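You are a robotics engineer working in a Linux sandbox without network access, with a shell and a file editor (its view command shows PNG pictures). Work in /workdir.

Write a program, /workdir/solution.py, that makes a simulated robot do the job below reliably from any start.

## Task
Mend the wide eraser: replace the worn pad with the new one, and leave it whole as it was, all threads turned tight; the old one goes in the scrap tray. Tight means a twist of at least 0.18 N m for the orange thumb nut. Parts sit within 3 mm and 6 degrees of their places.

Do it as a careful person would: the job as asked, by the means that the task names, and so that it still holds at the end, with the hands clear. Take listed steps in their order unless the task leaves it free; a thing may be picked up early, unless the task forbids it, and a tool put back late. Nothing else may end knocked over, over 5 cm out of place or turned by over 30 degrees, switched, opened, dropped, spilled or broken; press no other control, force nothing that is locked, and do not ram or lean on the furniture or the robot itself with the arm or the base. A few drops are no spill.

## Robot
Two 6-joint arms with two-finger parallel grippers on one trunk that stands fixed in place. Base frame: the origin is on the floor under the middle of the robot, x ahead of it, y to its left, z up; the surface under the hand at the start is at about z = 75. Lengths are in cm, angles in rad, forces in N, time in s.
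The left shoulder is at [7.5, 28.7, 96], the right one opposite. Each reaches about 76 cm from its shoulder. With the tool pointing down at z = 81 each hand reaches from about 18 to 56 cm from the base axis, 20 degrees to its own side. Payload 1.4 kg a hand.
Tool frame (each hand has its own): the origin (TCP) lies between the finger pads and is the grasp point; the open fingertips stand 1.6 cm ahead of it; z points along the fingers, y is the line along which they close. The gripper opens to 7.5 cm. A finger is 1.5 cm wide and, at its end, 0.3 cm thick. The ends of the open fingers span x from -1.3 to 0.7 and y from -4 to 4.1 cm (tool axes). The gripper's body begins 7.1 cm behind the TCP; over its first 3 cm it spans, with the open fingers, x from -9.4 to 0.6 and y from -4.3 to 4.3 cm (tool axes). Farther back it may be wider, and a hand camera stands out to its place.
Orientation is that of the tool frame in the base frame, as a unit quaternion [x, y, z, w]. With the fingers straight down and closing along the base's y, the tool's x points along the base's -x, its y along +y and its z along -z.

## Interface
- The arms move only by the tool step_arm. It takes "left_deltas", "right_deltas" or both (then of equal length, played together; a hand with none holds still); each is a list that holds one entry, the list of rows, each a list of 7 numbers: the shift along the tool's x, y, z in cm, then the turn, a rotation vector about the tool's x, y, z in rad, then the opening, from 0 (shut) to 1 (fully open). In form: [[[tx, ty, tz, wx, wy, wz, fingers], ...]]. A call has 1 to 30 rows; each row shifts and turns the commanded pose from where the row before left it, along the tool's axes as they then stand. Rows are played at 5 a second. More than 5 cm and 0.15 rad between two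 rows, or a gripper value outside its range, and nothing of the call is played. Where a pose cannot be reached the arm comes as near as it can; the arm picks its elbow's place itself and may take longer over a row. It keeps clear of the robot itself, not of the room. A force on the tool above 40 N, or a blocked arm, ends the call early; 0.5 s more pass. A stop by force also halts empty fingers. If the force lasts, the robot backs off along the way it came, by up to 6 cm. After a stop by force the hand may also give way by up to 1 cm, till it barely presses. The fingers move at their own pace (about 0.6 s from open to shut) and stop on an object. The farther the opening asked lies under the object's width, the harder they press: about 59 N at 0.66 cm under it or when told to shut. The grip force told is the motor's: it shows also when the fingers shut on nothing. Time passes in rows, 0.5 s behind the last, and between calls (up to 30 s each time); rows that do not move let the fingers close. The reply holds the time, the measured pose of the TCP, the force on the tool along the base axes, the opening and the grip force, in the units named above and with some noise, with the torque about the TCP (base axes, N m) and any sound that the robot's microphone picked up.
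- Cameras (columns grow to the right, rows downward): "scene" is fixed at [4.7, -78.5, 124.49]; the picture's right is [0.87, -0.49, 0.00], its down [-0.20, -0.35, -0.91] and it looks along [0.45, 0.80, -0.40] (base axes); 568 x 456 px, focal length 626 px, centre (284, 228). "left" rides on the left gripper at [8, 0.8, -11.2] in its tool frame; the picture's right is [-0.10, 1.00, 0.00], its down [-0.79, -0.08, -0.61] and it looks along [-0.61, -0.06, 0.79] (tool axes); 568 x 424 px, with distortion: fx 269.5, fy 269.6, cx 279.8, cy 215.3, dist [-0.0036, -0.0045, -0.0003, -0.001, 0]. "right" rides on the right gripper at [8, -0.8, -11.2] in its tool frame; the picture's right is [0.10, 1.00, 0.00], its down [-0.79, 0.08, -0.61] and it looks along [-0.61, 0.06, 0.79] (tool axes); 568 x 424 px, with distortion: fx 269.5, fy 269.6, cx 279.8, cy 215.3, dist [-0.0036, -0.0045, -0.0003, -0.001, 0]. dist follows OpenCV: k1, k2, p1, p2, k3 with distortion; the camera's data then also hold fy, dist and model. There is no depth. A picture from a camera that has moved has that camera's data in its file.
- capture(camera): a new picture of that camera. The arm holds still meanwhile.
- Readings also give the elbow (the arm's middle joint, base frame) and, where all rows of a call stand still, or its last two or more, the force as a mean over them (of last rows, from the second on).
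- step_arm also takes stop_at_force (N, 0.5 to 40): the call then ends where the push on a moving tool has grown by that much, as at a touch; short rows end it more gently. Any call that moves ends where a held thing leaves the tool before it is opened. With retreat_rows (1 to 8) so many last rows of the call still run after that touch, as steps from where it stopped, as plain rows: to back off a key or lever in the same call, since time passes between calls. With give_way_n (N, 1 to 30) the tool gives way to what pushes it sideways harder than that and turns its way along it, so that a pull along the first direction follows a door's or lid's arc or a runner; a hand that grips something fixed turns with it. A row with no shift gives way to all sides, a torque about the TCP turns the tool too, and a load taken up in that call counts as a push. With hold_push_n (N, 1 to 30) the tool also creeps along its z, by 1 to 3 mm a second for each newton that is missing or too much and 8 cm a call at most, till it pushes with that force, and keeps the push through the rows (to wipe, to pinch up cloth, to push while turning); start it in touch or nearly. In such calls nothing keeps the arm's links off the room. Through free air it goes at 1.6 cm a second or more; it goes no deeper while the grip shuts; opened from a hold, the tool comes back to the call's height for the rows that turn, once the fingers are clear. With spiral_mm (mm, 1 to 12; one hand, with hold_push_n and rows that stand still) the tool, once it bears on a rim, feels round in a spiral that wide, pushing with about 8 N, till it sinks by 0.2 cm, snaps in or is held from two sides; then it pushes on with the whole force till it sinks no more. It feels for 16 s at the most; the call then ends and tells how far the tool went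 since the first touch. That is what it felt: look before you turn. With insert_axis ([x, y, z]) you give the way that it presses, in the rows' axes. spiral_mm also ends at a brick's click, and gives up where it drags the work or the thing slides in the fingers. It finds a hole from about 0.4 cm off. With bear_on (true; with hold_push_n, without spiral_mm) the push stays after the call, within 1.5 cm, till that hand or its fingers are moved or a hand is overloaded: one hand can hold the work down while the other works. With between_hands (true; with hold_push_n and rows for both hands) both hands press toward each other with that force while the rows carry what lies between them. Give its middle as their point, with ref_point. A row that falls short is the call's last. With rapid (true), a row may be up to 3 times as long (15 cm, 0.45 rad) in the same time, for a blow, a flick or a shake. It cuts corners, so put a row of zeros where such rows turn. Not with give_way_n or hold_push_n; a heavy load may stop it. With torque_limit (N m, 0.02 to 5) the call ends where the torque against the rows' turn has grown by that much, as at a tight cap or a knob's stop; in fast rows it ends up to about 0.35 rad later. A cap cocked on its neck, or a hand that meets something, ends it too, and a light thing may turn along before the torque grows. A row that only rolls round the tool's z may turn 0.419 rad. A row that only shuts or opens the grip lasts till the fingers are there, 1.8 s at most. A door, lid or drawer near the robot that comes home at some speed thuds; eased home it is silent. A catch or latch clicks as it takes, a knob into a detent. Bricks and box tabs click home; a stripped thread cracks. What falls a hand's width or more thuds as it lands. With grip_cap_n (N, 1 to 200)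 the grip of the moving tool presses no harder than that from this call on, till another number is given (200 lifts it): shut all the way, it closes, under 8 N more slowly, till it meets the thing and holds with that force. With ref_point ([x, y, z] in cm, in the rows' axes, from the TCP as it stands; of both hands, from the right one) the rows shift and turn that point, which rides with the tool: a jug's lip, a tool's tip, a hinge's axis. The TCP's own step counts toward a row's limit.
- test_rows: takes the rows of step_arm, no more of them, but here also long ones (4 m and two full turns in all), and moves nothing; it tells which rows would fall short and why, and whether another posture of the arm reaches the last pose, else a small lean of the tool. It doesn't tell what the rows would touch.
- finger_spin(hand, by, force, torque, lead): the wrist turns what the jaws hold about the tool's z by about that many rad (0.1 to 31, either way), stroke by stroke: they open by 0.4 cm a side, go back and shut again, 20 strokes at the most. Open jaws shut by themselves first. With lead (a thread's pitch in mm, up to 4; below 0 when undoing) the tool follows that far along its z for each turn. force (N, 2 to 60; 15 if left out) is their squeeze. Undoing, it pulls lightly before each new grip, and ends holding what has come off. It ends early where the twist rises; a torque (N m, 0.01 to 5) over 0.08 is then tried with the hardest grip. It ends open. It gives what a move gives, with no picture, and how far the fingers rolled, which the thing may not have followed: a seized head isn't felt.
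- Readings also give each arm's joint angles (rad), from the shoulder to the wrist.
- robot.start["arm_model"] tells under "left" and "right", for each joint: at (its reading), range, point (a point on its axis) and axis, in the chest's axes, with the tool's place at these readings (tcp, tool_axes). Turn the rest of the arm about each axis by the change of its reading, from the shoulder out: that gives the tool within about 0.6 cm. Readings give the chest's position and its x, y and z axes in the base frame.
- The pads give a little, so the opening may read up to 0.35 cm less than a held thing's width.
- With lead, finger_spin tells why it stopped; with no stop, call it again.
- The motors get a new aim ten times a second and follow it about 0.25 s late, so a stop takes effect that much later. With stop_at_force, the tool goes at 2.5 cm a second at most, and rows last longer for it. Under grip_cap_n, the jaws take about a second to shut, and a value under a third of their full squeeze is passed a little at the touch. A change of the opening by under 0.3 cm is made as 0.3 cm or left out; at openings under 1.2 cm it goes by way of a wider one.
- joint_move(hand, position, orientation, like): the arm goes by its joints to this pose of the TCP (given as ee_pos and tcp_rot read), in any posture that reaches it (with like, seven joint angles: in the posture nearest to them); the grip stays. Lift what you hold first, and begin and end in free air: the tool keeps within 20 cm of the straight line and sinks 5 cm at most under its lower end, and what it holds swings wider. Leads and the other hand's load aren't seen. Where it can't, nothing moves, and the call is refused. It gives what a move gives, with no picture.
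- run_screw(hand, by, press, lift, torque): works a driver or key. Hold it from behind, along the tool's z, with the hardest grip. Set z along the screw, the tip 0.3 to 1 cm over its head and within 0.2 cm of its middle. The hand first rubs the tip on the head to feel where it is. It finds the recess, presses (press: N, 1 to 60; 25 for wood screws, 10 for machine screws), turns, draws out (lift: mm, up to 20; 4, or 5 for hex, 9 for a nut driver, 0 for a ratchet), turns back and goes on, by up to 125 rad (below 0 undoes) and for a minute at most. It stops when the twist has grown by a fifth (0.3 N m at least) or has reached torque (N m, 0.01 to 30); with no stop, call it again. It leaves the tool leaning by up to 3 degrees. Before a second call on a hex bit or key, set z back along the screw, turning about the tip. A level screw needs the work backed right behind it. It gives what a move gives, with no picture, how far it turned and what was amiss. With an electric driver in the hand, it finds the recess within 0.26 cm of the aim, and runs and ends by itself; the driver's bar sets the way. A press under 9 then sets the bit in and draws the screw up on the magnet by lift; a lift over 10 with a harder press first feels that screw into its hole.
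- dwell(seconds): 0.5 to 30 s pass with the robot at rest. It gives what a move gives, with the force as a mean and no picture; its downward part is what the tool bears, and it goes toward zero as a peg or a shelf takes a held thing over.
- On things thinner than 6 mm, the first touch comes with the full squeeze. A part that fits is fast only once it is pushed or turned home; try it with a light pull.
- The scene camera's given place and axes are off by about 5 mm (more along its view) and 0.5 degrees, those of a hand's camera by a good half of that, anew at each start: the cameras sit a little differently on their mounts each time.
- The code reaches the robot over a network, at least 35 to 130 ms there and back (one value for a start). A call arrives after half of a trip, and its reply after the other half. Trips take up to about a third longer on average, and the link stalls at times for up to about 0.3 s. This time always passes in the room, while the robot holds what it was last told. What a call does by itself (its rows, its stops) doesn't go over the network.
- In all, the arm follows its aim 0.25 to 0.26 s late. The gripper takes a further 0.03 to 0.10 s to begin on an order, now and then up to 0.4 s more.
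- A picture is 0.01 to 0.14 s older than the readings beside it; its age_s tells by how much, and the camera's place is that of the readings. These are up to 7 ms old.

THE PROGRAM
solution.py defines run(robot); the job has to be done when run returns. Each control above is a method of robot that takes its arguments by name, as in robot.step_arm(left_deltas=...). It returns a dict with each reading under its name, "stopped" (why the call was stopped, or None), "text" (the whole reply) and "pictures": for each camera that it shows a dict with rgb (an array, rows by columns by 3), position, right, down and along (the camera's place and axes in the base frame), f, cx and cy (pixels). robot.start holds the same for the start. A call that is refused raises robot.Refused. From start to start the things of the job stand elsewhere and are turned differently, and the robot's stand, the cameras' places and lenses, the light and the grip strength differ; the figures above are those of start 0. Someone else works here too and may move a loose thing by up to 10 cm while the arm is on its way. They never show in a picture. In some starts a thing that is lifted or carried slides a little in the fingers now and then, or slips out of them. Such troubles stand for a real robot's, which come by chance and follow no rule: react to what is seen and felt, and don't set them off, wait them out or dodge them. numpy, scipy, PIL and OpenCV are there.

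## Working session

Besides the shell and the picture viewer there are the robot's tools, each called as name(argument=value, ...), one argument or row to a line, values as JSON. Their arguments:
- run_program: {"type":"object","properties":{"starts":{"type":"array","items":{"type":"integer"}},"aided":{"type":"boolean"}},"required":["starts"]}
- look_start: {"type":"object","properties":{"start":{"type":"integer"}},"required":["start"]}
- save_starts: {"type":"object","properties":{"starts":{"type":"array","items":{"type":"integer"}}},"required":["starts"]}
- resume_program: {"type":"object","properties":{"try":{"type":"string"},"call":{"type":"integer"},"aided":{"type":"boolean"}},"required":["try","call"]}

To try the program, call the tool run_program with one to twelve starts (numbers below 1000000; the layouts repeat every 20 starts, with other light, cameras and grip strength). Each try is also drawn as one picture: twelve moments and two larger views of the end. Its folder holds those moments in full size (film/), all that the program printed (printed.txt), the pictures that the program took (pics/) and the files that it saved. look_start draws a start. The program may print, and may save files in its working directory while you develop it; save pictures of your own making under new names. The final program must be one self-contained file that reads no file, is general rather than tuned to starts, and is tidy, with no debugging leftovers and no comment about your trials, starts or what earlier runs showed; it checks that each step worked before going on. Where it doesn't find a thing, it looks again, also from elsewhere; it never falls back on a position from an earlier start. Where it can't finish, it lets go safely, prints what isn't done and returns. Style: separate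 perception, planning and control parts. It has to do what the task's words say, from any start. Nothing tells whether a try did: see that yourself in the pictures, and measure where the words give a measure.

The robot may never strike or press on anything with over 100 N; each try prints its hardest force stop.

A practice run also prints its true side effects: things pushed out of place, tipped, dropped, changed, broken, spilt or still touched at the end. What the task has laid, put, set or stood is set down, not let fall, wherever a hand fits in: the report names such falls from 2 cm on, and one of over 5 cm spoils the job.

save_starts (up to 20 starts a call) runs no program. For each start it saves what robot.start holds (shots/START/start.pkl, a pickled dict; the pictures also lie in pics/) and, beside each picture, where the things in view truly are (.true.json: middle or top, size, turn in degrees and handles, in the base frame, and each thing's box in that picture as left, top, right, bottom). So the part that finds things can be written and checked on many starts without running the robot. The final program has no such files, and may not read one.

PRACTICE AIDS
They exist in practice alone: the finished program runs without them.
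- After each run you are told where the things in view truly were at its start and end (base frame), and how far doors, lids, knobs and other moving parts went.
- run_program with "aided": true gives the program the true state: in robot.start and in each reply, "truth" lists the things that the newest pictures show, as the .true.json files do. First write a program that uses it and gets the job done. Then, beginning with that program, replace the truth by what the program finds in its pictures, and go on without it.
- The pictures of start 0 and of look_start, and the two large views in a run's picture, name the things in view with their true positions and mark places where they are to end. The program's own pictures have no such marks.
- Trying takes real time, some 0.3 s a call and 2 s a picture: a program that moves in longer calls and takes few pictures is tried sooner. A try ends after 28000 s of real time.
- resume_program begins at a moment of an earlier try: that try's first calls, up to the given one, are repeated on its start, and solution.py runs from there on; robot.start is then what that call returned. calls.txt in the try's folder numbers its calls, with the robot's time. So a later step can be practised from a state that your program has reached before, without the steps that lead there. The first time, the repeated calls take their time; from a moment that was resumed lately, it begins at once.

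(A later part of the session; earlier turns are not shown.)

View /workdir/v/a.png

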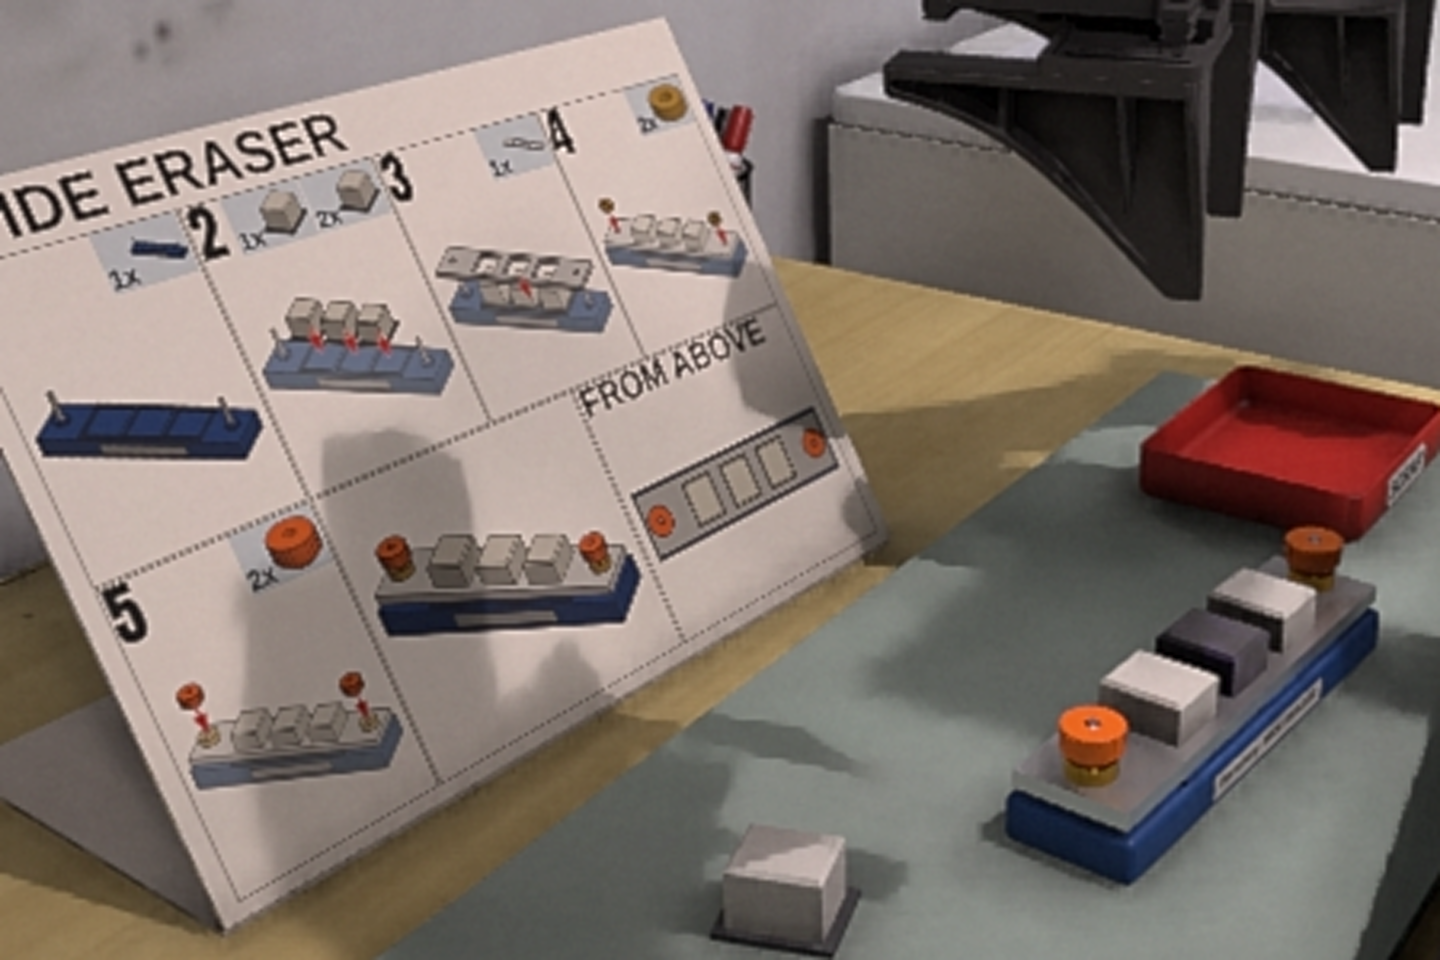

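View /workdir/v/b.png

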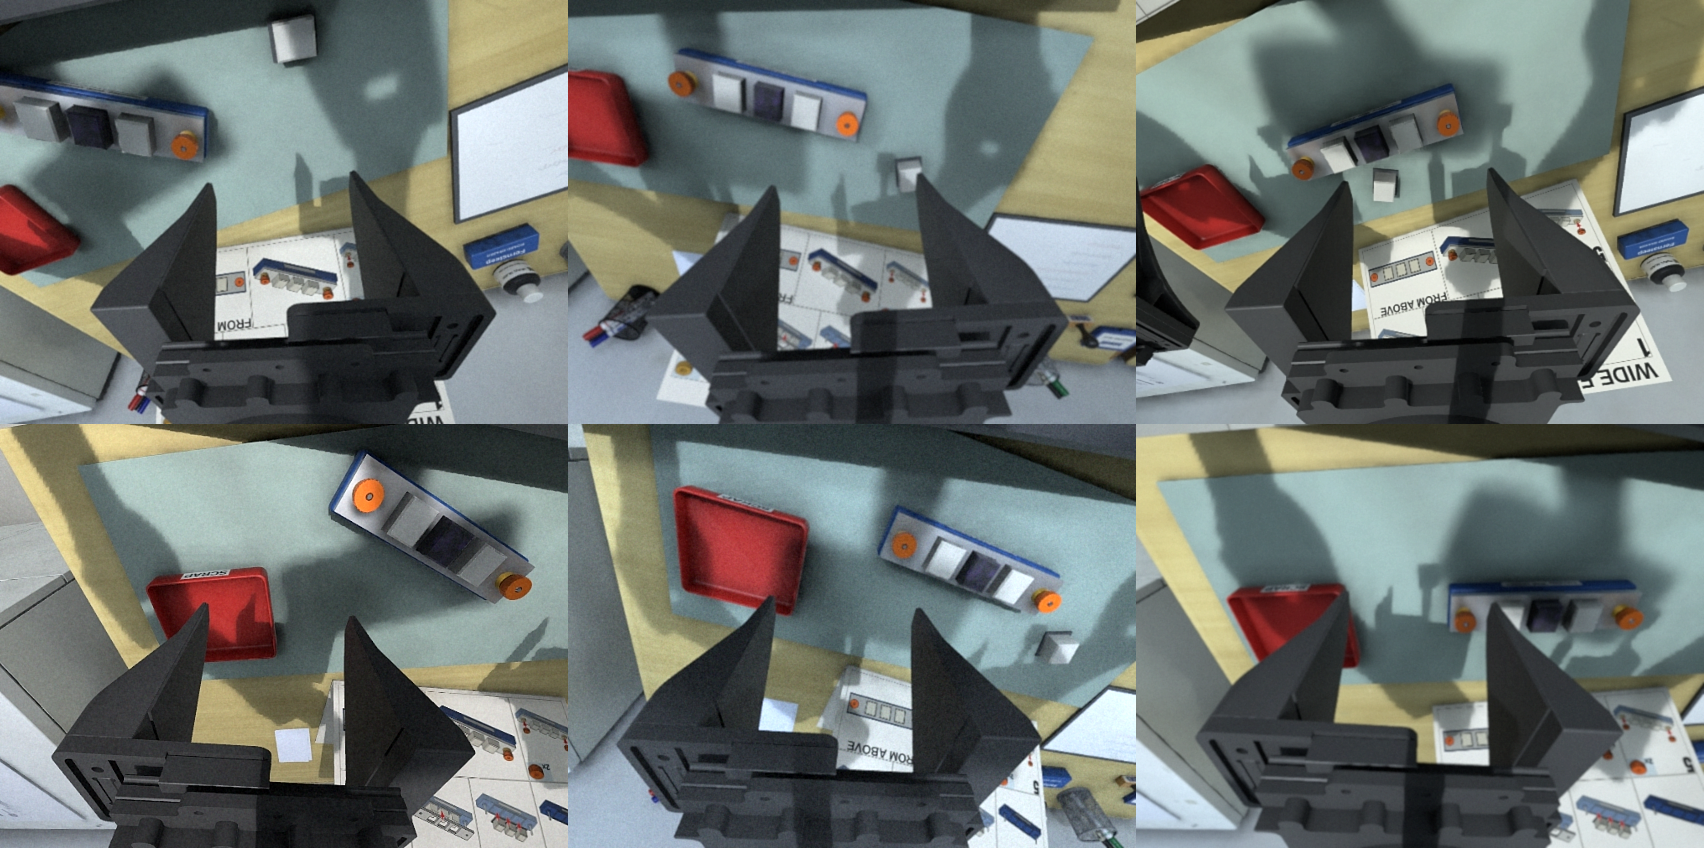

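```bash
cd /workdir; cat > solution.py <<'E'
import numpy as np, pickle, time, os
from scipy.spatial.transform import Rotation as Ro
LOG=[]
def show(tag,r,h):
    print(tag,'t',r['t'],r[h+'_ee_pos'],r[h+'_tcp_rot'],'F',r[h+'_wrist_force'],'T',r[h+'_torque'],r[h+'_opening'],r['stopped'],list(r.get('pictures',{}).keys()))
    LOG.append((tag,r))
def down(yaw):
    return Ro.from_euler('z',yaw).as_matrix()@np.diag([-1.,1,-1])
def pose(r,h):
    return np.array(r[h+'_ee_pos']),Ro.from_quat(r[h+'_tcp_rot']).as_matrix()
def rows(p0,R0,p1,R1,g,step=3):
    rv=Ro.from_matrix(R0.T@R1).as_rotvec()
    n=int(max(1,np.ceil(np.linalg.norm(p1-p0)/step),np.ceil(np.linalg.norm(rv)/0.12)))
    out=[];R=R0
    for i in range(n):
        out.append([*(R.T@(p1-p0)/n),*(rv/n),g]);R=R@Ro.from_rotvec(rv/n).as_matrix()
    return [[float(x) for x in o] for o in out]
def run(robot):
    print(os.getcwd(), [a for a in dir(robot) if not a.startswith('_')])
    r=robot.start
    print(r.keys()); print(r['truth'] if 'truth' in r else None)
    h='right'
    p,R=pose(r,h)
    r=robot.step_arm(right_deltas=[[[0,0,0,0,0,0,1]]]);show('zero',r,h); print(r['text']); print(r.keys())
    for k in range(2):
        r=robot.step_arm(right_deltas=[[[0,0,0,0,0,0,1]]]);show('zero',r,h)
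    for tgt in ([48.3,-12.6,95],[48.3,-12.6,86]):
        p1=np.array(tgt);R1=down(0)
        r=robot.step_arm(right_deltas=[rows(p,R,p1,R1,1)]);show('move%s'%tgt,r,h)
        p,R=p1,R1
        for k in range(2):
            r=robot.step_arm(right_deltas=[[[0,0,0,0,0,0,1]]*2]);show('zero',r,h)
        r=robot.capture(camera='right');print(r.keys());LOG.append(('cap',r))
    for d in [(0.1,0,0)]*5+[(-0.1,0,0)]*6+[(0,0.1,0)]*5+[(0,-0.1,0)]*6+[(0,0,-.1)]*5+[(0,0,.1)]*5:
        r=robot.step_arm(right_deltas=[[[*d,0,0,0,1]]]);show('small%s'%(d,),r,h)
    pickle.dump(LOG,open('log.pkl','wb'))
E
```

```text
(no output)
```

run_program(
  starts=[0],
  aided=true,
)

```text
start 0: the program ran to its end; ended at 36 s after 43 calls; force stops 0; side effects: none; picture: runs/002_start0/film.png
truly, at the start (base frame, cm): wide eraser body middle [48.4, -2.6, 78.8], turned -91.0 degrees; outer felt pad middle [48.5, 2.1, 79.6], turned -91.0 degrees; new pad middle [39.1, 27.4, 77.4], turned 36.0 degrees; outer felt pad middle [48.3, -7.3, 79.6], turned -91.0 degrees; pad frame middle [48.4, -2.6, 78.9], turned -91.0 degrees; thick brass washer middle [48.5, 7.4, 79.7], turned -91.0 degrees; thick brass washer middle [48.3, -12.6, 79.7], turned -91.0 degrees; orange thumb nut middle [48.5, 7.4, 80.8], turned -91.0 degrees; orange thumb nut middle [48.3, -12.6, 80.8], turned -91.0 degrees; worn pad middle [48.4, -2.6, 79.6], turned -91.0 degrees; scrap tray top [44.2, -29.8, 76.3], turned -85.0 degrees; mending board middle [39.0, -3.2, 75.4], turned -85.0 degrees; scrap tray middle [44.2, -29.8, 77.4], turned -85.0 degrees; eraser leaflet middle [66.3, 18.4, 88.3], turned -85.0 degrees
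truly, at the end (base frame, cm): wide eraser body middle [48.4, -2.6, 78.8], turned -91.0 degrees; outer felt pad middle [48.5, 2.1, 79.6], turned -91.0 degrees; new pad middle [39.1, 27.4, 77.4], turned 36.0 degrees; outer felt pad middle [48.3, -7.3, 79.6], turned -91.0 degrees; pad frame middle [48.4, -2.6, 78.9], turned -91.0 degrees; thick brass washer middle [48.5, 7.4, 79.7], turned -91.0 degrees; thick brass washer middle [48.3, -12.6, 79.7], turned -91.0 degrees; orange thumb nut middle [48.5, 7.4, 80.8], turned -91.0 degrees; orange thumb nut middle [48.3, -12.6, 80.8], turned -91.0 degrees; worn pad middle [48.4, -2.6, 79.6], turned -91.0 degrees; scrap tray top [44.2, -29.8, 76.3], turned -85.0 degrees; mending board middle [39.0, -3.2, 75.4], turned -85.0 degrees; scrap tray middle [44.2, -29.8, 77.4], turned -85.0 degrees; eraser leaflet middle [66.3, 18.4, 88.3], turned -85.0 degrees; folded paper middle [80.5, -15.3, 75.1], its own corners [[73.9, -12.3, 75.0], [74.6, -19.4, 75.2], [87.0, -18.6, 75.2], [86.2, -10.9, 75.0]], 39% lying open
 [0.0, 1.0, 0.0, 0.005] F [-1.5, -0.2, -0.3] T [-0.01, 0.02, 0.05] 7.5 None []
small(0, 0.1, 0) t 21.2 [43.2, -13.14, 87.67] [0.0, 1.0, 0.0, 0.005] F [-1.1, -0.1, 0.2] T [-0.04, -0.02, 0.0] 7.5 None []
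small(0, 0.1, 0) t 22.1 [43.19, -13.15, 87.66] [0.0, 1.0, 0.0, 0.005] F [-0.8, -1.5, -1.8] T [-0.01, 0.0, 0.03] 7.5 None []
small(0, 0.1, 0) t 23.1 [43.18, -13.11, 87.67] [0.0, 1.0, 0.0, 0.005] F [-1.3, -1.3, -0.2] T [-0.02, 0.01, -0.01] 7.5 None []
small(0, -0.1, 0) t 23.9 [43.19, -13.13, 87.67] [0.0, 1.0, 0.0, 0.005] F [-0.7, 0.1, -0.2] T [0.03, -0.02, -0.02] 7.5 None []
small(0, -0.1, 0) t 24.7 [43.19, -13.13, 87.67] [0.0, 1.0, 0.0, 0.005] F [-1.7, -0.8, -0.2] T [0.0, -0.01, 0.01] 7.5 None []
small(0, -0.1, 0) t 25.5 [43.23, -13.18, 87.68] [0.001, 1.0, 0.001, 0.005] F [1.6, 0.8, -0.2] T [0.0, 0.0, 0.01] 7.5 None []
small(0, -0.1, 0) t 26.3 [43.23, -13.24, 87.68] [0.001, 1.0, 0.0, 0.005] F [-0.6, -0.5, 0.8] T [-0.02, -0.01, -0.03] 7.5 None []
small(0, -0.1, 0) t 27.1 [43.22, -13.3, 87.65] [0.001, 1.0, 0.0, 0.004] F [0.6, -0.1, -0.8] T [0.0, -0.01, -0.01] 7.5 None []
small(0, -0.1, 0) t 27.9 [43.14, -13.39, 87.55] [0.001, 1.0, -0.001, 0.003] F [0.5, 0.6, 0.3] T [-0.02, 0.02, -0.01] 7.5 None []
small(0, 0, -0.1) t 28.7 [43.14, -13.43, 87.55] [0.001, 1.0, -0.001, 0.003] F [1.0, 0.2, -0.2] T [0.01, -0.04, -0.04] 7.5 None []
small(0, 0, -0.1) t 29.6 [43.09, -13.41, 87.56] [0.001, 1.0, -0.001, 0.002] F [-0.4, 0.0, 0.0] T [0.01, -0.03, -0.01] 7.5 None []
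small(0, 0, -0.1) t 30.4 [43.15, -13.4, 87.7] [0.001, 1.0, -0.001, 0.003] F [-1.3, -1.1, 0.1] T [0.02, -0.02, -0.01] 7.5 None []
small(0, 0, -0.1) t 31.4 [43.14, -13.38, 87.72] [0.001, 1.0, -0.001, 0.003] F [0.6, 0.2, -0.7] T [-0.02, -0.03, 0.02] 7.5 None []
small(0, 0, -0.1) t 32.2 [43.16, -13.43, 87.84] [0.001, 1.0, -0.001, 0.003] F [0.2, 0.3, 0.6] T [0.0, -0.02, 0.02] 7.5 None []
small(0, 0, 0.1) t 33.0 [43.16, -13.42, 87.83] [0.001, 1.0, -0.001, 0.002] F [0.0, 0.4, -0.3] T [-0.01, -0.02, 0.02] 7.5 None []
small(0, 0, 0.1) t 33.8 [43.16, -13.39, 87.82] [0.001, 1.0, -0.001, 0.003] F [0.1, -0.2, 0.1] T [0.01, 0.02, 0.01] 7.5 None []
small(0, 0, 0.1) t 34.7 [43.1, -13.48, 87.7] [0.001, 1.0, -0.002, 0.001] F [-3.2, -1.4, -0.3] T [-0.05, -0.03, -0.04] 7.5 None []
small(0, 0, 0.1) t 35.5 [43.14, -13.44, 87.71] [0.001, 1.0, -0.001, 0.002] F [0.9, 0.3, 1.4] T [-0.01, 0.04, -0.04] 7.5 None []
small(0, 0, 0.1) t 36.3 [43.11, -13.4, 87.63] [0.001, 1.0, -0.001, 0.002] F [1.5, 0.5, 1.2] T [-0.03, -0.01, -0.04] 7.5 None []
```

```bash
cd /workdir; ls -R runs/002_start0 | head -40; cut -c1-400 runs/002_start0/printed.txt | head -55; head -8 runs/002_start0/calls.txt | cut -c1-300
```

```text
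runs/002_start0:
calls.txt
film
film.png
log.pkl
pics
printed.txt
solution.py

runs/002_start0/film:
00_0s.png
01_5s.png
02_5s.png
03_11s.png
04_16s.png
05_16s.png
06_22s.png
07_22s.png
08_27s.png
09_32s.png
10_32s.png
11_36s.png

runs/002_start0/pics:
000_left.json
000_left.png
000_right.json
000_right.png
000_scene.json
000_scene.png
008_right.json
008_right.png
012_right.json
012_right.png
/workdir/runs/002_start0 ['Refused', 'start']
dict_keys(['stopped', 'text', 't', 'left_ee_pos', 'left_tcp_rot', 'left_wrist_force', 'left_torque', 'left_opening', 'left_gripper_force', 'left_joint angles', 'left_elbow', 'right_ee_pos', 'right_tcp_rot', 'right_wrist_force', 'right_torque', 'right_opening', 'right_gripper_force', 'right_joint angles', 'right_elbow', 'chest position', 'chest axes', 'truth', 'pictures', 'arm_model'])
[{'name': 'wide eraser body', 'centre': [48.4, -2.6, 78.8], 'size': [23.6, 6.0, 5.8], 'yaw': -91.0, 'tilt': 0, 'foot_top_z': [75.9, 81.7]}, {'name': 'outer felt pad', 'centre': [48.5, 2.1, 79.6], 'size': [4.0, 4.8, 3.1], 'yaw': -91.0, 'tilt': 0, 'foot_top_z': [78.1, 81.2]}, {'name': 'new pad', 'centre': [39.1, 27.4, 77.4], 'size': [4.0, 4.8, 3.1], 'yaw': 36.0, 'tilt': 0, 'foot_top_z': [75.9, 79.0]
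zero t 0.8 [29.96, -15.29, 101.13] [0.001, 1.0, 0.001, 0.004] F [-1.3, -0.1, 0.2] T [-0.02, 0.02, 0.0] 7.5 None []
t: 0.8
left_ee_pos: [26.08, 8.01, 101.14]
left_tcp_rot: [0.0, 1.0, -0.002, -0.003]
left_wrist_force: [-0.2, -0.1, 0.5]
left_mean force: [0.41, -0.22, 0.24]
left_torque: [-0.02, 0.01, 0.0]
left_opening: 7.5
left_gripper_force: 0.1
left_joint angles: [0.73, 0.227, 0.0, 1.449, 1.468, 1.566, 0.73]
left_elbow: [11.92, 24.71, 121.7]
right_ee_pos: [29.96, -15.29, 101.13]
right_tcp_rot: [0.001, 1.0, 0.001, 0.004]
right_wrist_force: [-1.3, -0.1, 0.2]
right_mean force: [0.02, 0.17, 0.46]
right_torque: [-0.02, 0.02, 0.0]
right_opening: 7.5
right_gripper_force: 0.0
right_joint angles: [0.48, 0.18, 0.0, 1.503, 1.449, 1.573, 0.48]
right_elbow: [12.0, -26.91, 121.99]
right joints allow a turn about the tool's z of: [1.571, -2.618]
chest position: [0.01, 0.02, 96.0]
chest axes: [[1.0, 0.0, 0.0], [0.0, 1.0, 0.0], [0.0, 0.0, 1.0]]
dict_keys(['stopped', 'text', 't', 'left_ee_pos', 'left_tcp_rot', 'left_wrist_force', 'left_mean force', 'left_torque', 'left_opening', 'left_gripper_force', 'left_joint angles', 'left_elbow', 'right_ee_pos', 'right_tcp_rot', 'right_wrist_force', 'right_mean force', 'right_torque', 'right_opening', 'right_gripper_force', 'right_joint angles', 'right_elbow', "right joints allow a turn about the too
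zero t 1.6 [29.96, -15.29, 101.13] [0.001, 1.0, 0.001, 0.004] F [-0.1, -0.3, -0.1] T [0.01, -0.01, 0.01] 7.5 None []
zero t 2.4 [29.96, -15.29, 101.13] [0.001, 1.0, 0.001, 0.004] F [-0.3, -0.3, 0.7] T [-0.01, -0.04, 0.0] 7.5 None []
move[48.3, -12.6, 95] t 4.2 [43.08, -13.28, 96.59] [0.001, 1.0, 0.0, 0.005] F [-2.0, -0.7, -1.2] T [0.02, 0.0, -0.03] 7.5 None []
zero t 5.2 [43.08, -13.28, 96.59] [0.001, 1.0, 0.0, 0.005] F [-2.2, -0.8, 0.0] T [0.0, -0.01, -0.01] 7.5 None []
zero t 6.2 [43.08, -13.28, 96.59] [0.001, 1.0, 0.0, 0.005] F [-3.0, -0.5, -1.4] T [0.01, 0.0, -0.02] 7.5 None []
dict_keys(['stopped', 'text', 'taken', 'truth', 'pictures'])
move[48.3, -12.6, 86] t 7.6 [43.34, -13.15, 88.2] [0.001, 1.0, 0.002, 0.009] F [-0.4, -0.7, 1.0] T [-0.03, 0.04, 0.0] 7.5 None []
zero t 8.6 [43.33, -13.15, 88.21] [0.001, 1.0, 0.002, 0.009] F [-0.4, 0.2, 1.3] T [-0.02, 0.01, 0.0] 7.5 None []
zero t 9.6 [43.33, -13.15, 88.21] [0.001, 1.0, 0.002, 0.009] F [0.7, 0.4, 0.8] T [0.0, 0.02, 0.02] 7.5 None []
dict_keys(['stopped', 'text', 'taken', 'truth', 'pictures'])
small(0.1, 0, 0) t 10.6 [42.99, -13.23, 87.8] [0.001, 1.0, 0.0, 0.004] F [0.5, 0.4, 0.6] T [-0.02, 0.03, 0.06] 7.5 None []
small(0.1, 0, 0) t 11.4 [42.93, -13.28, 87.69] [0.001, 1.0, -0.001, 0.003] F [0.2, -0.5, 0.4] T [-0.01, 0.04, -0.01] 7.5 None []
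small(0.1, 0, 0) t 12.2 [42.74, -13.35, 87.41] [0.0, 1.0, -0.002, 0.0] F [0.7, 0.1, 0.0] T [-0.02, 0.04, 0.02] 7.5 None []
small(0.1, 0, 0) t 13.0 [42.66, -13.36, 87.45] [0.0, 1.0, -0.002, 0.0] F [0.6, -0.4, -0.3] T [-0.03, 0.04, -0.02] 7.5 None []
small(0.1, 0, 0) t 13.8 [42.59, -13.32, 87.46] [0.0, 1.0, -0.002, 0.001] F [3.9, 1.5, 0.5] T [-0.01, 0.03, 0.0] 7.5 None []
small(-0.1, 0, 0) t 14.7 [42.58, -13.37, 87.42] [0.0, 1.0, -0.002, 0.0] F [0.2, 1.1, 0.0] T [0.0, 0.05, -0.02] 7.5 None []
small(-0.1, 0, 0) t 15.5 [42.59, -13.41, 87.43] [0.001, 1.0, -0.002, 0.0] F [-0.5, -1.2, -0.6] T [0.01, -0.01, 0.01] 7.5 None []
small(-0.1, 0, 0) t 16.3 [42.72, -13.4, 87.52] [0.001, 1.0, -0.001, 0.002] F [-1.7, -0.7, -0.7] T [0.02, 0.0, -0.01] 7.5 None []
small(-0.1, 0, 0) t 17.1 [42.86, -13.34, 87.67] [0.001, 1.0, 0.0, 0.003] F [-2.1, -0.4, 0.9] T [0.01, -0.01, 0.02] 7.5 None []
small(-0.1, 0, 0) t 17.9 [43.0, -13.34, 87.64] [0.001, 1.0, 0.0, 0.004] F [-0.7, -1.1, -0.5] T [0.02, -0.03, 0.01] 7.5 None []
small(-0.1, 0, 0) t 18.8 [43.14, -13.34, 87.63] [0.001, 1.0, 0.0, 0.005] F [-4.7, -1.0, -0.2] T [0.02, -0.05, -0.01] 7.5 None []
small(0, 0.1, 0) t 19.6 [43.2, -13.12, 87.71] [-0.001, 1.0, 0.001, 0.006] F [2.1, 1.3, 0.6] T [-0.01, -0.02, 0.01] 7.5 None []
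small(0, 0.1, 0) t 20.4 [43.21, -13.19, 87.69] [0.0, 1.0, 0.0, 0.005] F [-1.5, -0.2, -0.3] T [-0.01, 0.02, 0.05] 7.5 None []
small(0, 0.1, 0) t 21.2 [43.2, -13.14, 87.67] [0.0, 1.0, 0.0, 0.005] F [-1.1, -0.1, 0.2] T [-0.04, -0.02, 0.0] 7.5 None []
small(0, 0.1, 0) t 22.1 [43.19, -13.15, 87.66] [0.0, 1.0, 0.0, 0.005] F [-0.8, -1.5, -1.8] T [-0.01, 0.0, 0.03] 7.5 None []
small(0, 0.1, 0) t 23.1 [43.18, -13.11, 87.67] [0.0, 1.0, 0.0, 0.005] F [-1.3, -1.3, -0.2] T [-0.02, 0.01, -0.01] 7.5 None []
small(0, -0.1, 0) t 23.9 [43.19, -13.13, 87.67] [0.0, 1.0, 0.0, 0.005] F [-0.7, 0.1, -0.2] T [0.03, -0.02, -0.02] 7.5 None []
small(0, -0.1, 0) t 24.7 [43.19, -13.13, 87.67] [0.0, 1.0, 0.0, 0.005] F [-1.7, -0.8, -0.2] T [0.0, -0.01, 0.01] 7.5 None []
1 0.8 s step_arm
2 1.6 s step_arm
3 2.4 s step_arm
4 4.2 s step_arm
5 5.2 s step_arm
6 6.2 s step_arm
7 6.4 s capture
8 7.6 s step_arm
```

```bash
cd /workdir; python3 -c "
import pickle
L=pickle.load(open('runs/002_start0/log.pkl','rb'))
for i in (3,6,7): print(L[i][0]); print('\n'.join(l for l in L[i][1]['text'].split('\n') if not l.startswith('left'))); print()
"; cat runs/002_start0/calls.txt | sed -n 1,12p
```

```text
move[48.3, -12.6, 95]
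t: 4.2
right_ee_pos: [43.08, -13.28, 96.59]
right_tcp_rot: [0.001, 1.0, 0.0, 0.005]
right_wrist_force: [-2.0, -0.7, -1.2]
right_torque: [0.02, 0.0, -0.03]
right_opening: 7.5
right_gripper_force: 0.1
right_joint angles: [0.384, 0.74, 0.0, 0.864, 1.529, 1.574, 0.386]
right_elbow: [24.42, -22.6, 115.5]
right hand out of reach, approached as far as the arm can: row 6 (row 6: joint 4 at its end (1 is at the shoulder); short by 2.8 cm and 0.0 rad)
right joints allow a turn about the tool's z of: [1.571, -2.443]
chest position: [0.01, 0.02, 96.0]
chest axes: [[1.0, 0.0, 0.0], [0.0, 1.0, 0.0], [0.0, 0.0, 1.0]]

cap
taken

move[48.3, -12.6, 86]
t: 7.6
right_ee_pos: [43.34, -13.15, 88.2]
right_tcp_rot: [0.001, 1.0, 0.002, 0.009]
right_wrist_force: [-0.4, -0.7, 1.0]
right_torque: [-0.03, 0.04, 0.0]
right_opening: 7.5
right_gripper_force: 0.0
right_joint angles: [0.384, 0.73, 0.0, 1.216, 1.178, 1.574, 0.386]
right_elbow: [24.21, -22.61, 115.72]
right joints allow a turn about the tool's z of: [1.571, -2.443]
chest position: [0.01, 0.02, 96.0]
chest axes: [[1.0, 0.0, 0.0], [0.0, 1.0, 0.0], [0.0, 0.0, 1.0]]

1 0.8 s step_arm
2 1.6 s step_arm
3 2.4 s step_arm
4 4.2 s step_arm
5 5.2 s step_arm
6 6.2 s step_arm
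7 6.4 s capture
8 7.6 s step_arm
9 8.6 s step_arm
10 9.6 s step_arm
11 9.8 s capture
12 10.6 s step_arm
```

View /workdir/runs/002_start0/pics/012_right.png

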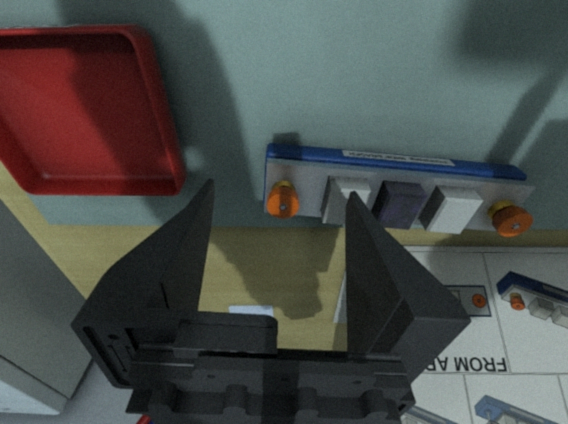

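```bash
cd /workdir; cat > /tmp/k.py <<'E'
import pickle,numpy as np
from scipy.spatial.transform import Rotation as Ro
np.set_printoptions(precision=3,suppress=True)
for s in (0,5):
  d=pickle.load(open(f'shots/{s}/start.pkl','rb'))
  for h in ('left','right'):
    m=d['arm_model'][h]
    P=np.array(m['point']);A=np.array(m['axis']);tcp=np.array(m['tcp']);T=np.array(m['tool_axes']).T
    q=np.array(m['at'])
    # go to zero
    for j in range(7):
        if j==2: continue
        a=A[j]/np.linalg.norm(A[j]);R=Ro.from_rotvec(-q[j]*a).as_matrix()
        for k in range(j+1,7):
            P[k]=R@(P[k]-P[j])+P[j];A[k]=R@A[k]
        tcp=R@(tcp-P[j])+P[j];T=R@T
    print(s,h);print(np.hstack([P,A]));print(tcp);print(T)
E
python3 /tmp/k.py | head -52
```

```text
0 left
[[ 6.    30.    -4.09   0.     0.    -1.   ]
 [ 7.997 30.001  0.    -0.     1.     0.   ]
 [ 7.997 30.001  0.     0.     0.     0.   ]
 [ 8.001 29.994 26.406 -0.     1.     0.   ]
 [ 2.006 30.002 50.908 -0.     1.    -0.   ]
 [-1.943 30.    58.306 -1.    -0.     0.   ]
 [ 2.008 26.468 58.308 -0.     1.    -0.   ]]
[ 6.41  13.368 58.31 ]
[[ 1.  0.  0.]
 [ 0.  0. -1.]
 [-0.  1.  0.]]
0 right
[[  6.    -30.     -4.09    0.      0.      1.   ]
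 [  7.995 -30.      0.      0.      1.      0.   ]
 [  7.995 -30.      0.      0.      0.      0.   ]
 [  8.001 -29.998  26.406   0.      1.      0.   ]
 [  2.005 -30.003  50.905   0.      1.      0.   ]
 [ -1.944 -29.994  58.311   1.     -0.      0.   ]
 [  2.008 -26.471  58.319   0.      1.      0.   ]]
[  6.409 -13.371  58.316]
[[ 1.  0.  0.]
 [-0.  0.  1.]
 [ 0. -1.  0.]]
5 left
[[ 6.    30.    -4.09   0.     0.    -1.   ]
 [ 8.002 29.992  0.     0.     1.     0.   ]
 [ 8.002 29.992  0.     0.     0.     0.   ]
 [ 7.993 29.994 26.401  0.     1.    -0.   ]
 [ 1.999 29.995 50.902  0.     1.    -0.   ]
 [-1.959 29.999 58.301 -1.     0.     0.   ]
 [ 1.988 26.468 58.305  0.     1.     0.   ]]
[ 6.39  13.375 58.297]
[[ 1. -0. -0.]
 [ 0. -0. -1.]
 [ 0.  1. -0.]]
5 right
[[  6.    -30.     -4.09    0.      0.      1.   ]
 [  8.004 -29.994  -0.     -0.      1.      0.   ]
 [  8.004 -29.994  -0.      0.      0.      0.   ]
 [  8.002 -29.998  26.401  -0.      1.      0.   ]
 [  2.001 -30.001  50.899  -0.      1.     -0.   ]
 [ -1.945 -30.003  58.299   1.      0.      0.   ]
 [  2.006 -26.474  58.294   0.      1.      0.   ]]
[  6.4   -13.371  58.302]
[[ 1.  0.  0.]
 [-0.  0.  1.]
 [ 0. -1.  0.]]
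```

```bash
mkdir -p /workdir/dev && cd /workdir/dev && cat > xlib.py <<'E'
"""Exploration helpers (development only)."""
import numpy as np, pickle, time, os
from scipy.spatial.transform import Rotation as Ro
np.set_printoptions(precision=2,suppress=True,linewidth=160)
def rot(v): return Ro.from_rotvec(v).as_matrix()
def rv(R): return Ro.from_matrix(R).as_rotvec()
def Rz(a): return rot([0,0,a])
def down(yaw): return Rz(yaw)@np.diag([-1.,1,-1])
def T(p,R):
    M=np.eye(4);M[:3,:3]=R;M[:3,3]=p;return M
LIM=np.array([[-2.583,3.019],[-1.536,2.059],[0.035,3.054],[-1.536,1.536],[0.035,3.107],[-2.059,2.059]])
def ik(h,p,R):
    s=1 if h=='left' else -1
    w=p-4.4*R[:,0]-16.63*R[:,2]-np.array([6,30*s,96.])
    az=np.arctan2(w[1],w[0]);L=Rz(-az)@R
    z=L[:,2];th=np.arctan2(z[0],z[2])%(2*np.pi);q5=np.arccos(np.clip(-s*z[1],-1,1))
    r=np.hypot(w[0],w[1])-2-7.4*np.sin(th);hh=w[2]-7.4*np.cos(th)
    a,b=26.4,np.hypot(6,24.5);d=np.hypot(r,hh)
    c=(d*d-a*a-b*b)/(2*a*b)
    if abs(c)>1: return None
    e=np.arccos(c);q2=np.arctan2(r,hh)-np.arctan2(b*np.sin(e),a+b*c);q3=e+np.arctan2(6,24.5)
    x0=np.array([np.cos(th),0,-np.sin(th)]);y0=np.cross(z,x0)
    q6=-s*np.arctan2(L[:,0]@y0,L[:,0]@x0)
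    return np.array([-s*az,q2,q3,th-q2-q3,q5,q6])
def ok(h,p,R,m=0.02):
    q=ik(h,p,R)
    return q is not None and np.all(q>LIM[:,0]+m) and np.all(q<LIM[:,1]-m)
def fk(h,q):
    s=1 if h=='left' else -1
    P=np.array([[6,30*s,96],[8,30*s,96],[8,30*s,122.4],[2,30*s,146.9],[2,30*s,154.3],[2,30*s,154.3]],float)
    A=np.array([[0,0,-s],[0,1,0],[0,1,0],[0,1,0],[-s,0,0],[0,1,0]],float)
    M=T([6.4,13.37*s,154.3],np.array([[1,0,0],[0,0,-s],[0,s,0]],float))
    for j in range(5,-1,-1):
        R=rot(A[j]*q[j]);M=T(P[j]-R@P[j],R)@M
    return M
def joints(r,h): return np.delete(np.array(r[h+'_joint angles']),2)
def pose(r,h): return np.array(r[h+'_ee_pos']),Ro.from_quat(r[h+'_tcp_rot']).as_matrix()
def rows(p0,R0,p1,R1,g,step=3,ast=0.12,n=None):
    w=rv(R0.T@R1)
    n=n or int(max(1,np.ceil(np.linalg.norm(p1-p0)/step),np.ceil(np.linalg.norm(w)/ast)))
    out=[];R=R0
    for i in range(n):
        out.append([*(R.T@(p1-p0)/n),*(w/n),g]);R=R@rot(w/n)
    return [[float(x) for x in o] for o in out]
class X:
    def __init__(s,robot):
        s.robot=robot;s.r=robot.start;s.log=[('start',{},robot.start)];s.truth=robot.start.get('truth')
        s.cmd={h:pose(s.r,h) for h in('left','right')};s.g={h:min(1,s.r[h+'_opening']/7.5) for h in('left','right')}
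    def call(s,name,**k):
        r=getattr(s.robot,name)(**k)
        if 't' in r: s.r=r
        if r.get('truth'): s.truth=r['truth']
        s.log.append((name,k,r));return r
    def notes(s,r=None):
        r=r or s.r
        skip=('t:','chest','left_','right_','left joints','right joints')
        return ' | '.join(l for l in r['text'].split('\n') if not l.startswith(skip))
    def show(s,tag,h):
        r=s.r;p,R=pose(r,h)
        print(len(s.log)-1,tag,'t',r['t'],p,'rot',np.degrees(rv(R@down(0).T)),'F',r.get(h+'_mean force',r[h+'_wrist_force']),'T',r[h+'_torque'],'o',r[h+'_opening'],r[h+'_gripper_force'],r['stopped'],s.notes())
    def move(s,h,p=None,R=None,g=None,step=3,ast=.12,hold=0,n=None,**k):
        p0,R0=s.cmd[h];p=p0 if p is None else np.array(p,float);R=R0 if R is None else R
        if g is not None: s.g[h]=g
        rr=rows(p0,R0,p,R,s.g[h],step,ast,n)+[[0,0,0,0,0,0,s.g[h]]]*hold
        for i in range(0,len(rr),30):
            r=s.call('step_arm',**{h+'_deltas':[rr[i:i+30]]},**k)
            if r['stopped'] or 'out of reach' in r['text']:
                s.cmd[h]=pose(r,h);return r
        s.cmd[h]=(p,R);return r
    def sync(s,h): s.cmd[h]=pose(s.r,h)
    def goto(s,h,p,R,tol=0.1,it=6,**k):
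        p=np.array(p,float);s.move(h,p,R,**k)
        for i in range(it):
            pm,Rm=pose(s.r,h);e=p-pm;w=rv(R@Rm.T)
            if np.linalg.norm(e)<tol and np.linalg.norm(w)<0.015: break
            s.move(h,s.cmd[h][0]+e*.7,rot(w*.7)@s.cmd[h][1])
    def cap(s,c):
        r=s.call('capture',camera=c);P=r['pictures'][c];P['state']={k:v for k,v in s.r.items() if k not in('pictures','text','truth','arm_model')};return P
    def thing(s,name): return [t for t in s.truth if t['name']==name and 'centre' in t]
    def save(s): pickle.dump(s.log,open('log.pkl','wb'))
E
cd /workdir; cat > /tmp/k.py <<'E'
import sys;sys.path.insert(0,'/workdir/dev')
from xlib import *
import json,cv2
for s in range(20):
    d=pickle.load(open(f'shots/{s}/start.pkl','rb'))
    if s<1:
      for h in('left','right'):
        p,R=pose(d,h);print(ik(h,p,R),joints(d,h),fk(h,joints(d,h))[:3,3],p)
        q=np.array([.3,.5,1.2,1.0,1.3,.5]);M=fk(h,q);print(ik(h,M[:3,3],M[:3,:3]))
    Tt=json.load(open(f'shots/{s}/pics/000_scene.true.json'))['things']
    out=[]
    for t in Tt:
        if t['name'] in('orange thumb nut','new pad','worn pad') or (t['name']=='scrap tray' and 'centre' in t):
            c=np.array(t['centre']);out.append('%s L%.0f R%.0f'%(t['name'][:4],np.hypot(c[0]-6,c[1]-30),np.hypot(c[0]-6,c[1]+30)))
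    sh=[int(cv2.Laplacian(cv2.GaussianBlur(d['pictures'][h]['rgb'][:,:,1].astype(float),(0,0),.8),6).var()/d['pictures'][h]['rgb'].mean()**2*6400) for h in('left','right')]
    print(s,sorted(out),sh)
E
python3 /tmp/k.py
```

```text
[0.73 0.23 1.45 1.47 1.56 0.73] [0.73 0.23 1.45 1.47 1.57 0.73] [ 26.05   8.02 101.11] [ 26.08   8.01 101.14]
[0.3 0.5 1.2 1.  1.3 0.5]
[0.48 0.18 1.5  1.45 1.57 0.48] [0.48 0.18 1.5  1.45 1.57 0.48] [ 29.98 -15.27 101.12] [ 29.97 -15.28 101.13]
[0.3 0.5 1.2 1.  1.3 0.5]
0 ['new  L33 R66', 'oran L48 R57', 'oran L60 R46', 'scra L71 R38', 'worn L53 R50'] [40, 17]
1 ['new  L38 R49', 'oran L39 R39', 'oran L54 R23', 'scra L70 R22', 'worn L46 R30'] [52, 44]
2 ['new  L34 R55', 'oran L47 R73', 'oran L50 R56', 'scra L58 R45', 'worn L47 R64'] [43, 21]
3 ['new  L38 R70', 'oran L41 R57', 'oran L47 R39', 'scra L56 R32', 'worn L43 R48'] [15, 24]
4 ['new  L29 R51', 'oran L38 R61', 'oran L44 R44', 'scra L60 R30', 'worn L40 R52'] [26, 35]
5 ['new  L45 R33', 'oran L46 R50', 'oran L60 R39', 'scra L71 R28', 'worn L53 R44'] [12, 17]
6 ['new  L29 R70', 'oran L43 R42', 'oran L43 R62', 'scra L59 R43', 'worn L42 R52'] [38, 30]
7 ['new  L17 R69', 'oran L24 R59', 'oran L30 R39', 'scra L53 R40', 'worn L25 R49'] [21, 36]
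8 ['new  L32 R59', 'oran L49 R51', 'oran L65 R47', 'scra L74 R38', 'worn L57 R48'] [13, 11]
9 ['new  L57 R75', 'oran L55 R57', 'oran L56 R39', 'scra L76 R40', 'worn L55 R48'] [24, 17]
10 ['new  L31 R75', 'oran L35 R57', 'oran L53 R54', 'scra L60 R43', 'worn L44 R55'] [23, 16]
11 ['new  L46 R51', 'oran L59 R52', 'oran L71 R45', 'scra L79 R36', 'worn L65 R48'] [22, 21]
12 ['new  L34 R60', 'oran L42 R57', 'oran L55 R46', 'scra L69 R44', 'worn L48 R51'] [23, 30]
13 ['new  L43 R55', 'oran L30 R57', 'oran L43 R43', 'scra L64 R38', 'worn L35 R50'] [31, 8]
14 ['new  L35 R65', 'oran L29 R52', 'oran L40 R34', 'scra L59 R27', 'worn L33 R43'] [9, 23]
15 ['new  L38 R55', 'oran L40 R40', 'oran L60 R46', 'scra L70 R42', 'worn L50 R42'] [23, 28]
16 ['new  L29 R76', 'oran L15 R58', 'oran L34 R53', 'scra L44 R45', 'worn L24 R55'] [25, 32]
17 ['new  L30 R67', 'oran L29 R56', 'oran L48 R53', 'scra L63 R47', 'worn L39 R54'] [35, 18]
18 ['new  L43 R69', 'oran L34 R55', 'oran L51 R47', 'scra L60 R43', 'worn L42 R50'] [25, 10]
19 ['new  L24 R61', 'oran L41 R68', 'oran L44 R50', 'scra L57 R48', 'worn L42 R59'] [30, 21]
```

```bash
cd /workdir; cat > solution.py <<'E'
import sys;sys.path.insert(0,'/workdir/dev')
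from xlib import *
def run(robot):
    x=X(robot);h='left'
    b=x.thing('wide eraser body')[0];c=np.array(b['centre']);yaw=np.radians(b['yaw']+90)
    x.move('right',[27,-25,98],down(0))
    u=Rz(yaw)@[0,1,0];v=Rz(yaw)@[1,0,0]
    def view(du,dv,z,dy,pitch=0,roll=0):
        p=c+du*u+dv*v;p[2]=z;R=down(yaw+dy)@rot([0,pitch,0])@rot([roll,0,0])
        if not ok(h,p,R): print('no',du,dv,z,dy,pitch);return
        x.move(h,p,R);x.show('view',h);x.cap(h)
    view(0,4,92,0);view(0,4,86,0);view(10,0,86,0);view(10,0,84.5,0);view(10,3,85,0);view(10,2,85,-1.2);view(10,0,85,-1.57);view(10,0,85,-2.3);view(0,0,86,-1.57);view(0,0,85,0)
    view(-10,0,85,0);view(-10,0,85,-1.57);view(-10,0,85,.6);view(5,0,86,0,-.5);view(10,-2,85,0,-.6);view(10,4,86,0,.4);view(0,0,92,0)
    view(0,10,86,0);view(0,12,86,-.8)
    x.move(h,[35,22,88],down(0))
    for g in (1,.8,.6,.4,.2,0):
        x.move(h,g=g);x.show('g',h);x.cap(h)
    x.cap('scene')
    x.save()
E
```

```text
(no output)
```

run_program(
  starts=[13],
  aided=true,
)

```text
start 13: the program ran to its end; ended at 50 s after 53 calls; force stops 0; side effects: none; picture: runs/003_start13/film.png
truly, at the start (base frame, cm): wide eraser body middle [35.3, 10.1, 78.8], turned -81.0 degrees; outer felt pad middle [34.6, 14.7, 79.6], turned -81.0 degrees; new pad middle [43.9, 9.5, 77.4], turned 74.0 degrees; outer felt pad middle [36.0, 5.5, 79.6], turned -81.0 degrees; pad frame middle [35.3, 10.1, 78.9], turned -81.0 degrees; thick brass washer middle [33.8, 20.0, 79.7], turned -81.0 degrees; thick brass washer middle [36.8, 0.2, 79.7], turned -81.0 degrees; orange thumb nut middle [33.8, 20.0, 80.8], turned -81.0 degrees; orange thumb nut middle [36.8, 0.2, 80.8], turned -81.0 degrees; worn pad middle [35.3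, 10.1, 79.6], turned -81.0 degrees; scrap tray top [43.4, -21.8, 76.3], turned -80.0 degrees; mending board middle [35.8, 4.3, 75.4], turned -80.0 degrees; scrap tray middle [43.4, -21.8, 77.4], turned -80.0 degrees; eraser leaflet middle [63.6, 22.7, 88.3], turned -75.0 degrees
truly, at the end (base frame, cm): wide eraser body middle [35.3, 10.1, 78.8], turned -81.0 degrees; outer felt pad middle [34.6, 14.7, 79.6], turned -81.0 degrees; new pad middle [43.9, 9.5, 77.4], turned 74.0 degrees; outer felt pad middle [36.0, 5.5, 79.6], turned -81.0 degrees; pad frame middle [35.3, 10.1, 78.9], turned -81.0 degrees; thick brass washer middle [33.8, 20.0, 79.7], turned -81.0 degrees; thick brass washer middle [36.8, 0.2, 79.7], turned -81.0 degrees; orange thumb nut middle [33.8, 20.0, 80.8], turned -81.0 degrees; orange thumb nut middle [36.8, 0.2, 80.8], turned -81.0 degrees; worn pad middle [35.3, 10.1, 79.6], turned -81.0 degrees; scrap tray top [43.4, -21.8, 76.3], turned -80.0 degrees; mending board middle [35.8, 4.3, 75.4], turned -80.0 degrees; scrap tray middle [43.4, -21.8, 77.4], turned -80.0 degrees; eraser leaflet middle [63.6, 22.7, 88.3], turned -75.0 degrees; small whiteboard middle [45.9, 62.0, 75.4], turned -77.0 degrees
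 t 8.7 [36.72 20.52 84.94] rot [ 0.11 -0.23  9.06] F [-3.2, 0.0, -0.7] T [-0.02, -0.03, 0.01] o 7.49 0.0 None 
12 view t 11.6 [35.66 20.34 84.89] rot [ -0.12   0.12 -59.33] F [-1.6, 0.2, -0.8] T [0.03, -0.04, 0.03] o 7.49 0.1 None 
14 view t 13.1 [33.58 19.84 84.85] rot [ -0.12   0.25 -80.34] F [1.5, -0.4, -0.2] T [-0.01, 0.0, 0.03] o 7.49 0.0 None 
16 view t 15.2 [33.74 19.87 84.93] rot [  -0.28    0.28 -122.26] F [0.8, -0.6, -1.0] T [0.0, -0.03, 0.04] o 7.49 0.1 None 
18 view t 17.3 [35.11 10.23 85.97] rot [ -0.12   0.12 -81.24] F [-2.1, 2.5, -0.1] T [-0.02, -0.06, -0.02] o 7.49 0.0 None 
20 view t 20.9 [35.27  9.92 84.94] rot [-0.11  0.23  8.72] F [1.4, -1.0, 0.4] T [0.02, -0.01, -0.04] o 7.49 0.1 None 
22 view t 22.6 [36.95  0.55 85.21] rot [-0.11  0.23  8.95] F [-4.0, 3.8, -1.1] T [-0.04, -0.01, -0.03] o 7.49 0.1 None 
24 view t 26.2 [36.73  0.28 84.78] rot [ -0.12   0.37 -80.75] F [-3.0, 4.1, -0.3] T [-0.02, -0.04, 0.06] o 7.49 0.1 None 
26 view t 30.7 [36.73  0.11 84.74] rot [ 0.23  0.23 42.82] F [-1.9, 2.5, -0.3] T [-0.01, -0.06, -0.03] o 7.49 0.0 None 
28 view t 32.8 [34.63 14.59 85.99] rot [  1.97 -28.15   8.81] F [1.8, -2.2, -0.3] T [0.02, 0.06, 0.01] o 7.49 0.1 None 
30 view t 33.9 [31.98 19.15 85.3 ] rot [  2.45 -34.     8.62] F [1.6, -1.1, 1.0] T [-0.01, 0.02, 0.01] o 7.49 0.0 None 
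32 view t 36.4 [37.52 20.62 86.14] rot [-1.5  22.87  8.89] F [-3.1, 0.2, 0.2] T [0.04, -0.03, 0.03] o 7.49 0.1 None 
34 view t 38.1 [35.29 10.26 91.8 ] rot [-0.23  0.69  8.49] F [-0.5, 1.3, -0.2] T [-0.03, -0.01, 0.0] o 7.49 0.0 None 
36 view t 39.7 [44.87 11.56 86.12] rot [-0.23  0.46  8.95] F [-3.7, 1.8, -0.4] T [-0.02, 0.0, 0.03] o 7.49 0.0 None 
38 view t 41.8 [47.15 11.97 85.98] rot [ -0.12   0.   -36.47] F [-3.2, 1.4, 0.4] T [-0.03, 0.01, 0.02] o 7.49 0.0 None 
41 g t 44.5 [34.99 21.89 88.05] rot [ 0.    0.   -0.57] F [1.13, -0.63, -0.22] T [-0.01, -0.03, -0.01] o 7.49 0.1 None 
43 g t 45.6 [34.98 21.88 88.05] rot [ 0.    0.   -0.46] F [0.2, -0.1, -0.08] T [-0.01, -0.01, -0.04] o 6.01 0.0 None 
45 g t 46.7 [34.99 21.89 88.06] rot [ 0.    0.   -0.34] F [0.23, -0.41, -0.59] T [-0.02, -0.02, -0.01] o 4.5 0.2 None 
47 g t 47.8 [34.99 21.89 88.05] rot [ 0.    0.   -0.34] F [0.41, -0.08, -0.37] T [0.0, 0.0, -0.01] o 2.99 0.1 None 
49 g t 48.9 [34.99 21.89 88.05] rot [ 0.    0.   -0.34] F [0.38, -0.41, -0.27] T [0.01, -0.01, -0.01] o 1.51 0.1 None 
51 g t 50.1 [34.99 21.89 88.05] rot [ 0.    0.   -0.34] F [0.53, -0.41, -0.55] T [0.04, -0.05, 0.03] o 0.0 43.3 None
```

```bash
cd /workdir; cat > dev/mont.py <<'E'
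import sys,glob,cv2,numpy as np,os
def mont(ims,cols,out,scale=1):
    h=max(i.shape[0] for i in ims);w=max(i.shape[1] for i in ims)
    ims=[cv2.copyMakeBorder(i,0,h-i.shape[0],0,w-i.shape[1],0) for i in ims]
    while len(ims)%cols: ims.append(np.zeros_like(ims[0]))
    M=np.vstack([np.hstack(ims[i:i+cols]) for i in range(0,len(ims),cols)])
    if scale!=1: M=cv2.resize(M,None,fx=scale,fy=scale,interpolation=cv2.INTER_AREA if scale<1 else cv2.INTER_CUBIC)
    cv2.imwrite(out,M)
def lab(im,t):
    im=np.ascontiguousarray(im);cv2.putText(im,str(t),(3,14),0,.5,(0,255,255),1);return im
if __name__=='__main__':
    run=glob.glob('/workdir/runs/%s_*'%sys.argv[1])[0];sel=sys.argv[2];cols=int(sys.argv[3]);scale=float(sys.argv[4])
    crop=[int(a) for a in sys.argv[5].split(',')] if len(sys.argv)>5 else None
    fs=sorted(glob.glob(run+'/pics/*.png'),key=lambda f:int(os.path.basename(f).split('_')[0]))
    if sel!='all':
        want=set()
        for a in sel.split(','):
            want|=set(range(int(a.split('-')[0]),int(a.split('-')[-1])+1))
        fs=[f for f in fs if int(os.path.basename(f).split('_')[0]) in want]
    ims=[]
    for f in fs:
        im=cv2.imread(f);im=cv2.convertScaleAbs(im,alpha=100/im.mean())
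        if crop: im=im[crop[1]:crop[3],crop[0]:crop[2]]
        im=cv2.resize(im,None,fx=scale,fy=scale,interpolation=cv2.INTER_AREA if scale<1 else cv2.INTER_CUBIC)
        ims.append(lab(im,os.path.basename(f)[:-4]))
    mont(ims,cols,'/workdir/v/a.png')
E
python3 dev/mont.py 003 3-41 4 0.85 0,0,568,330
```

```text
(no output)
```

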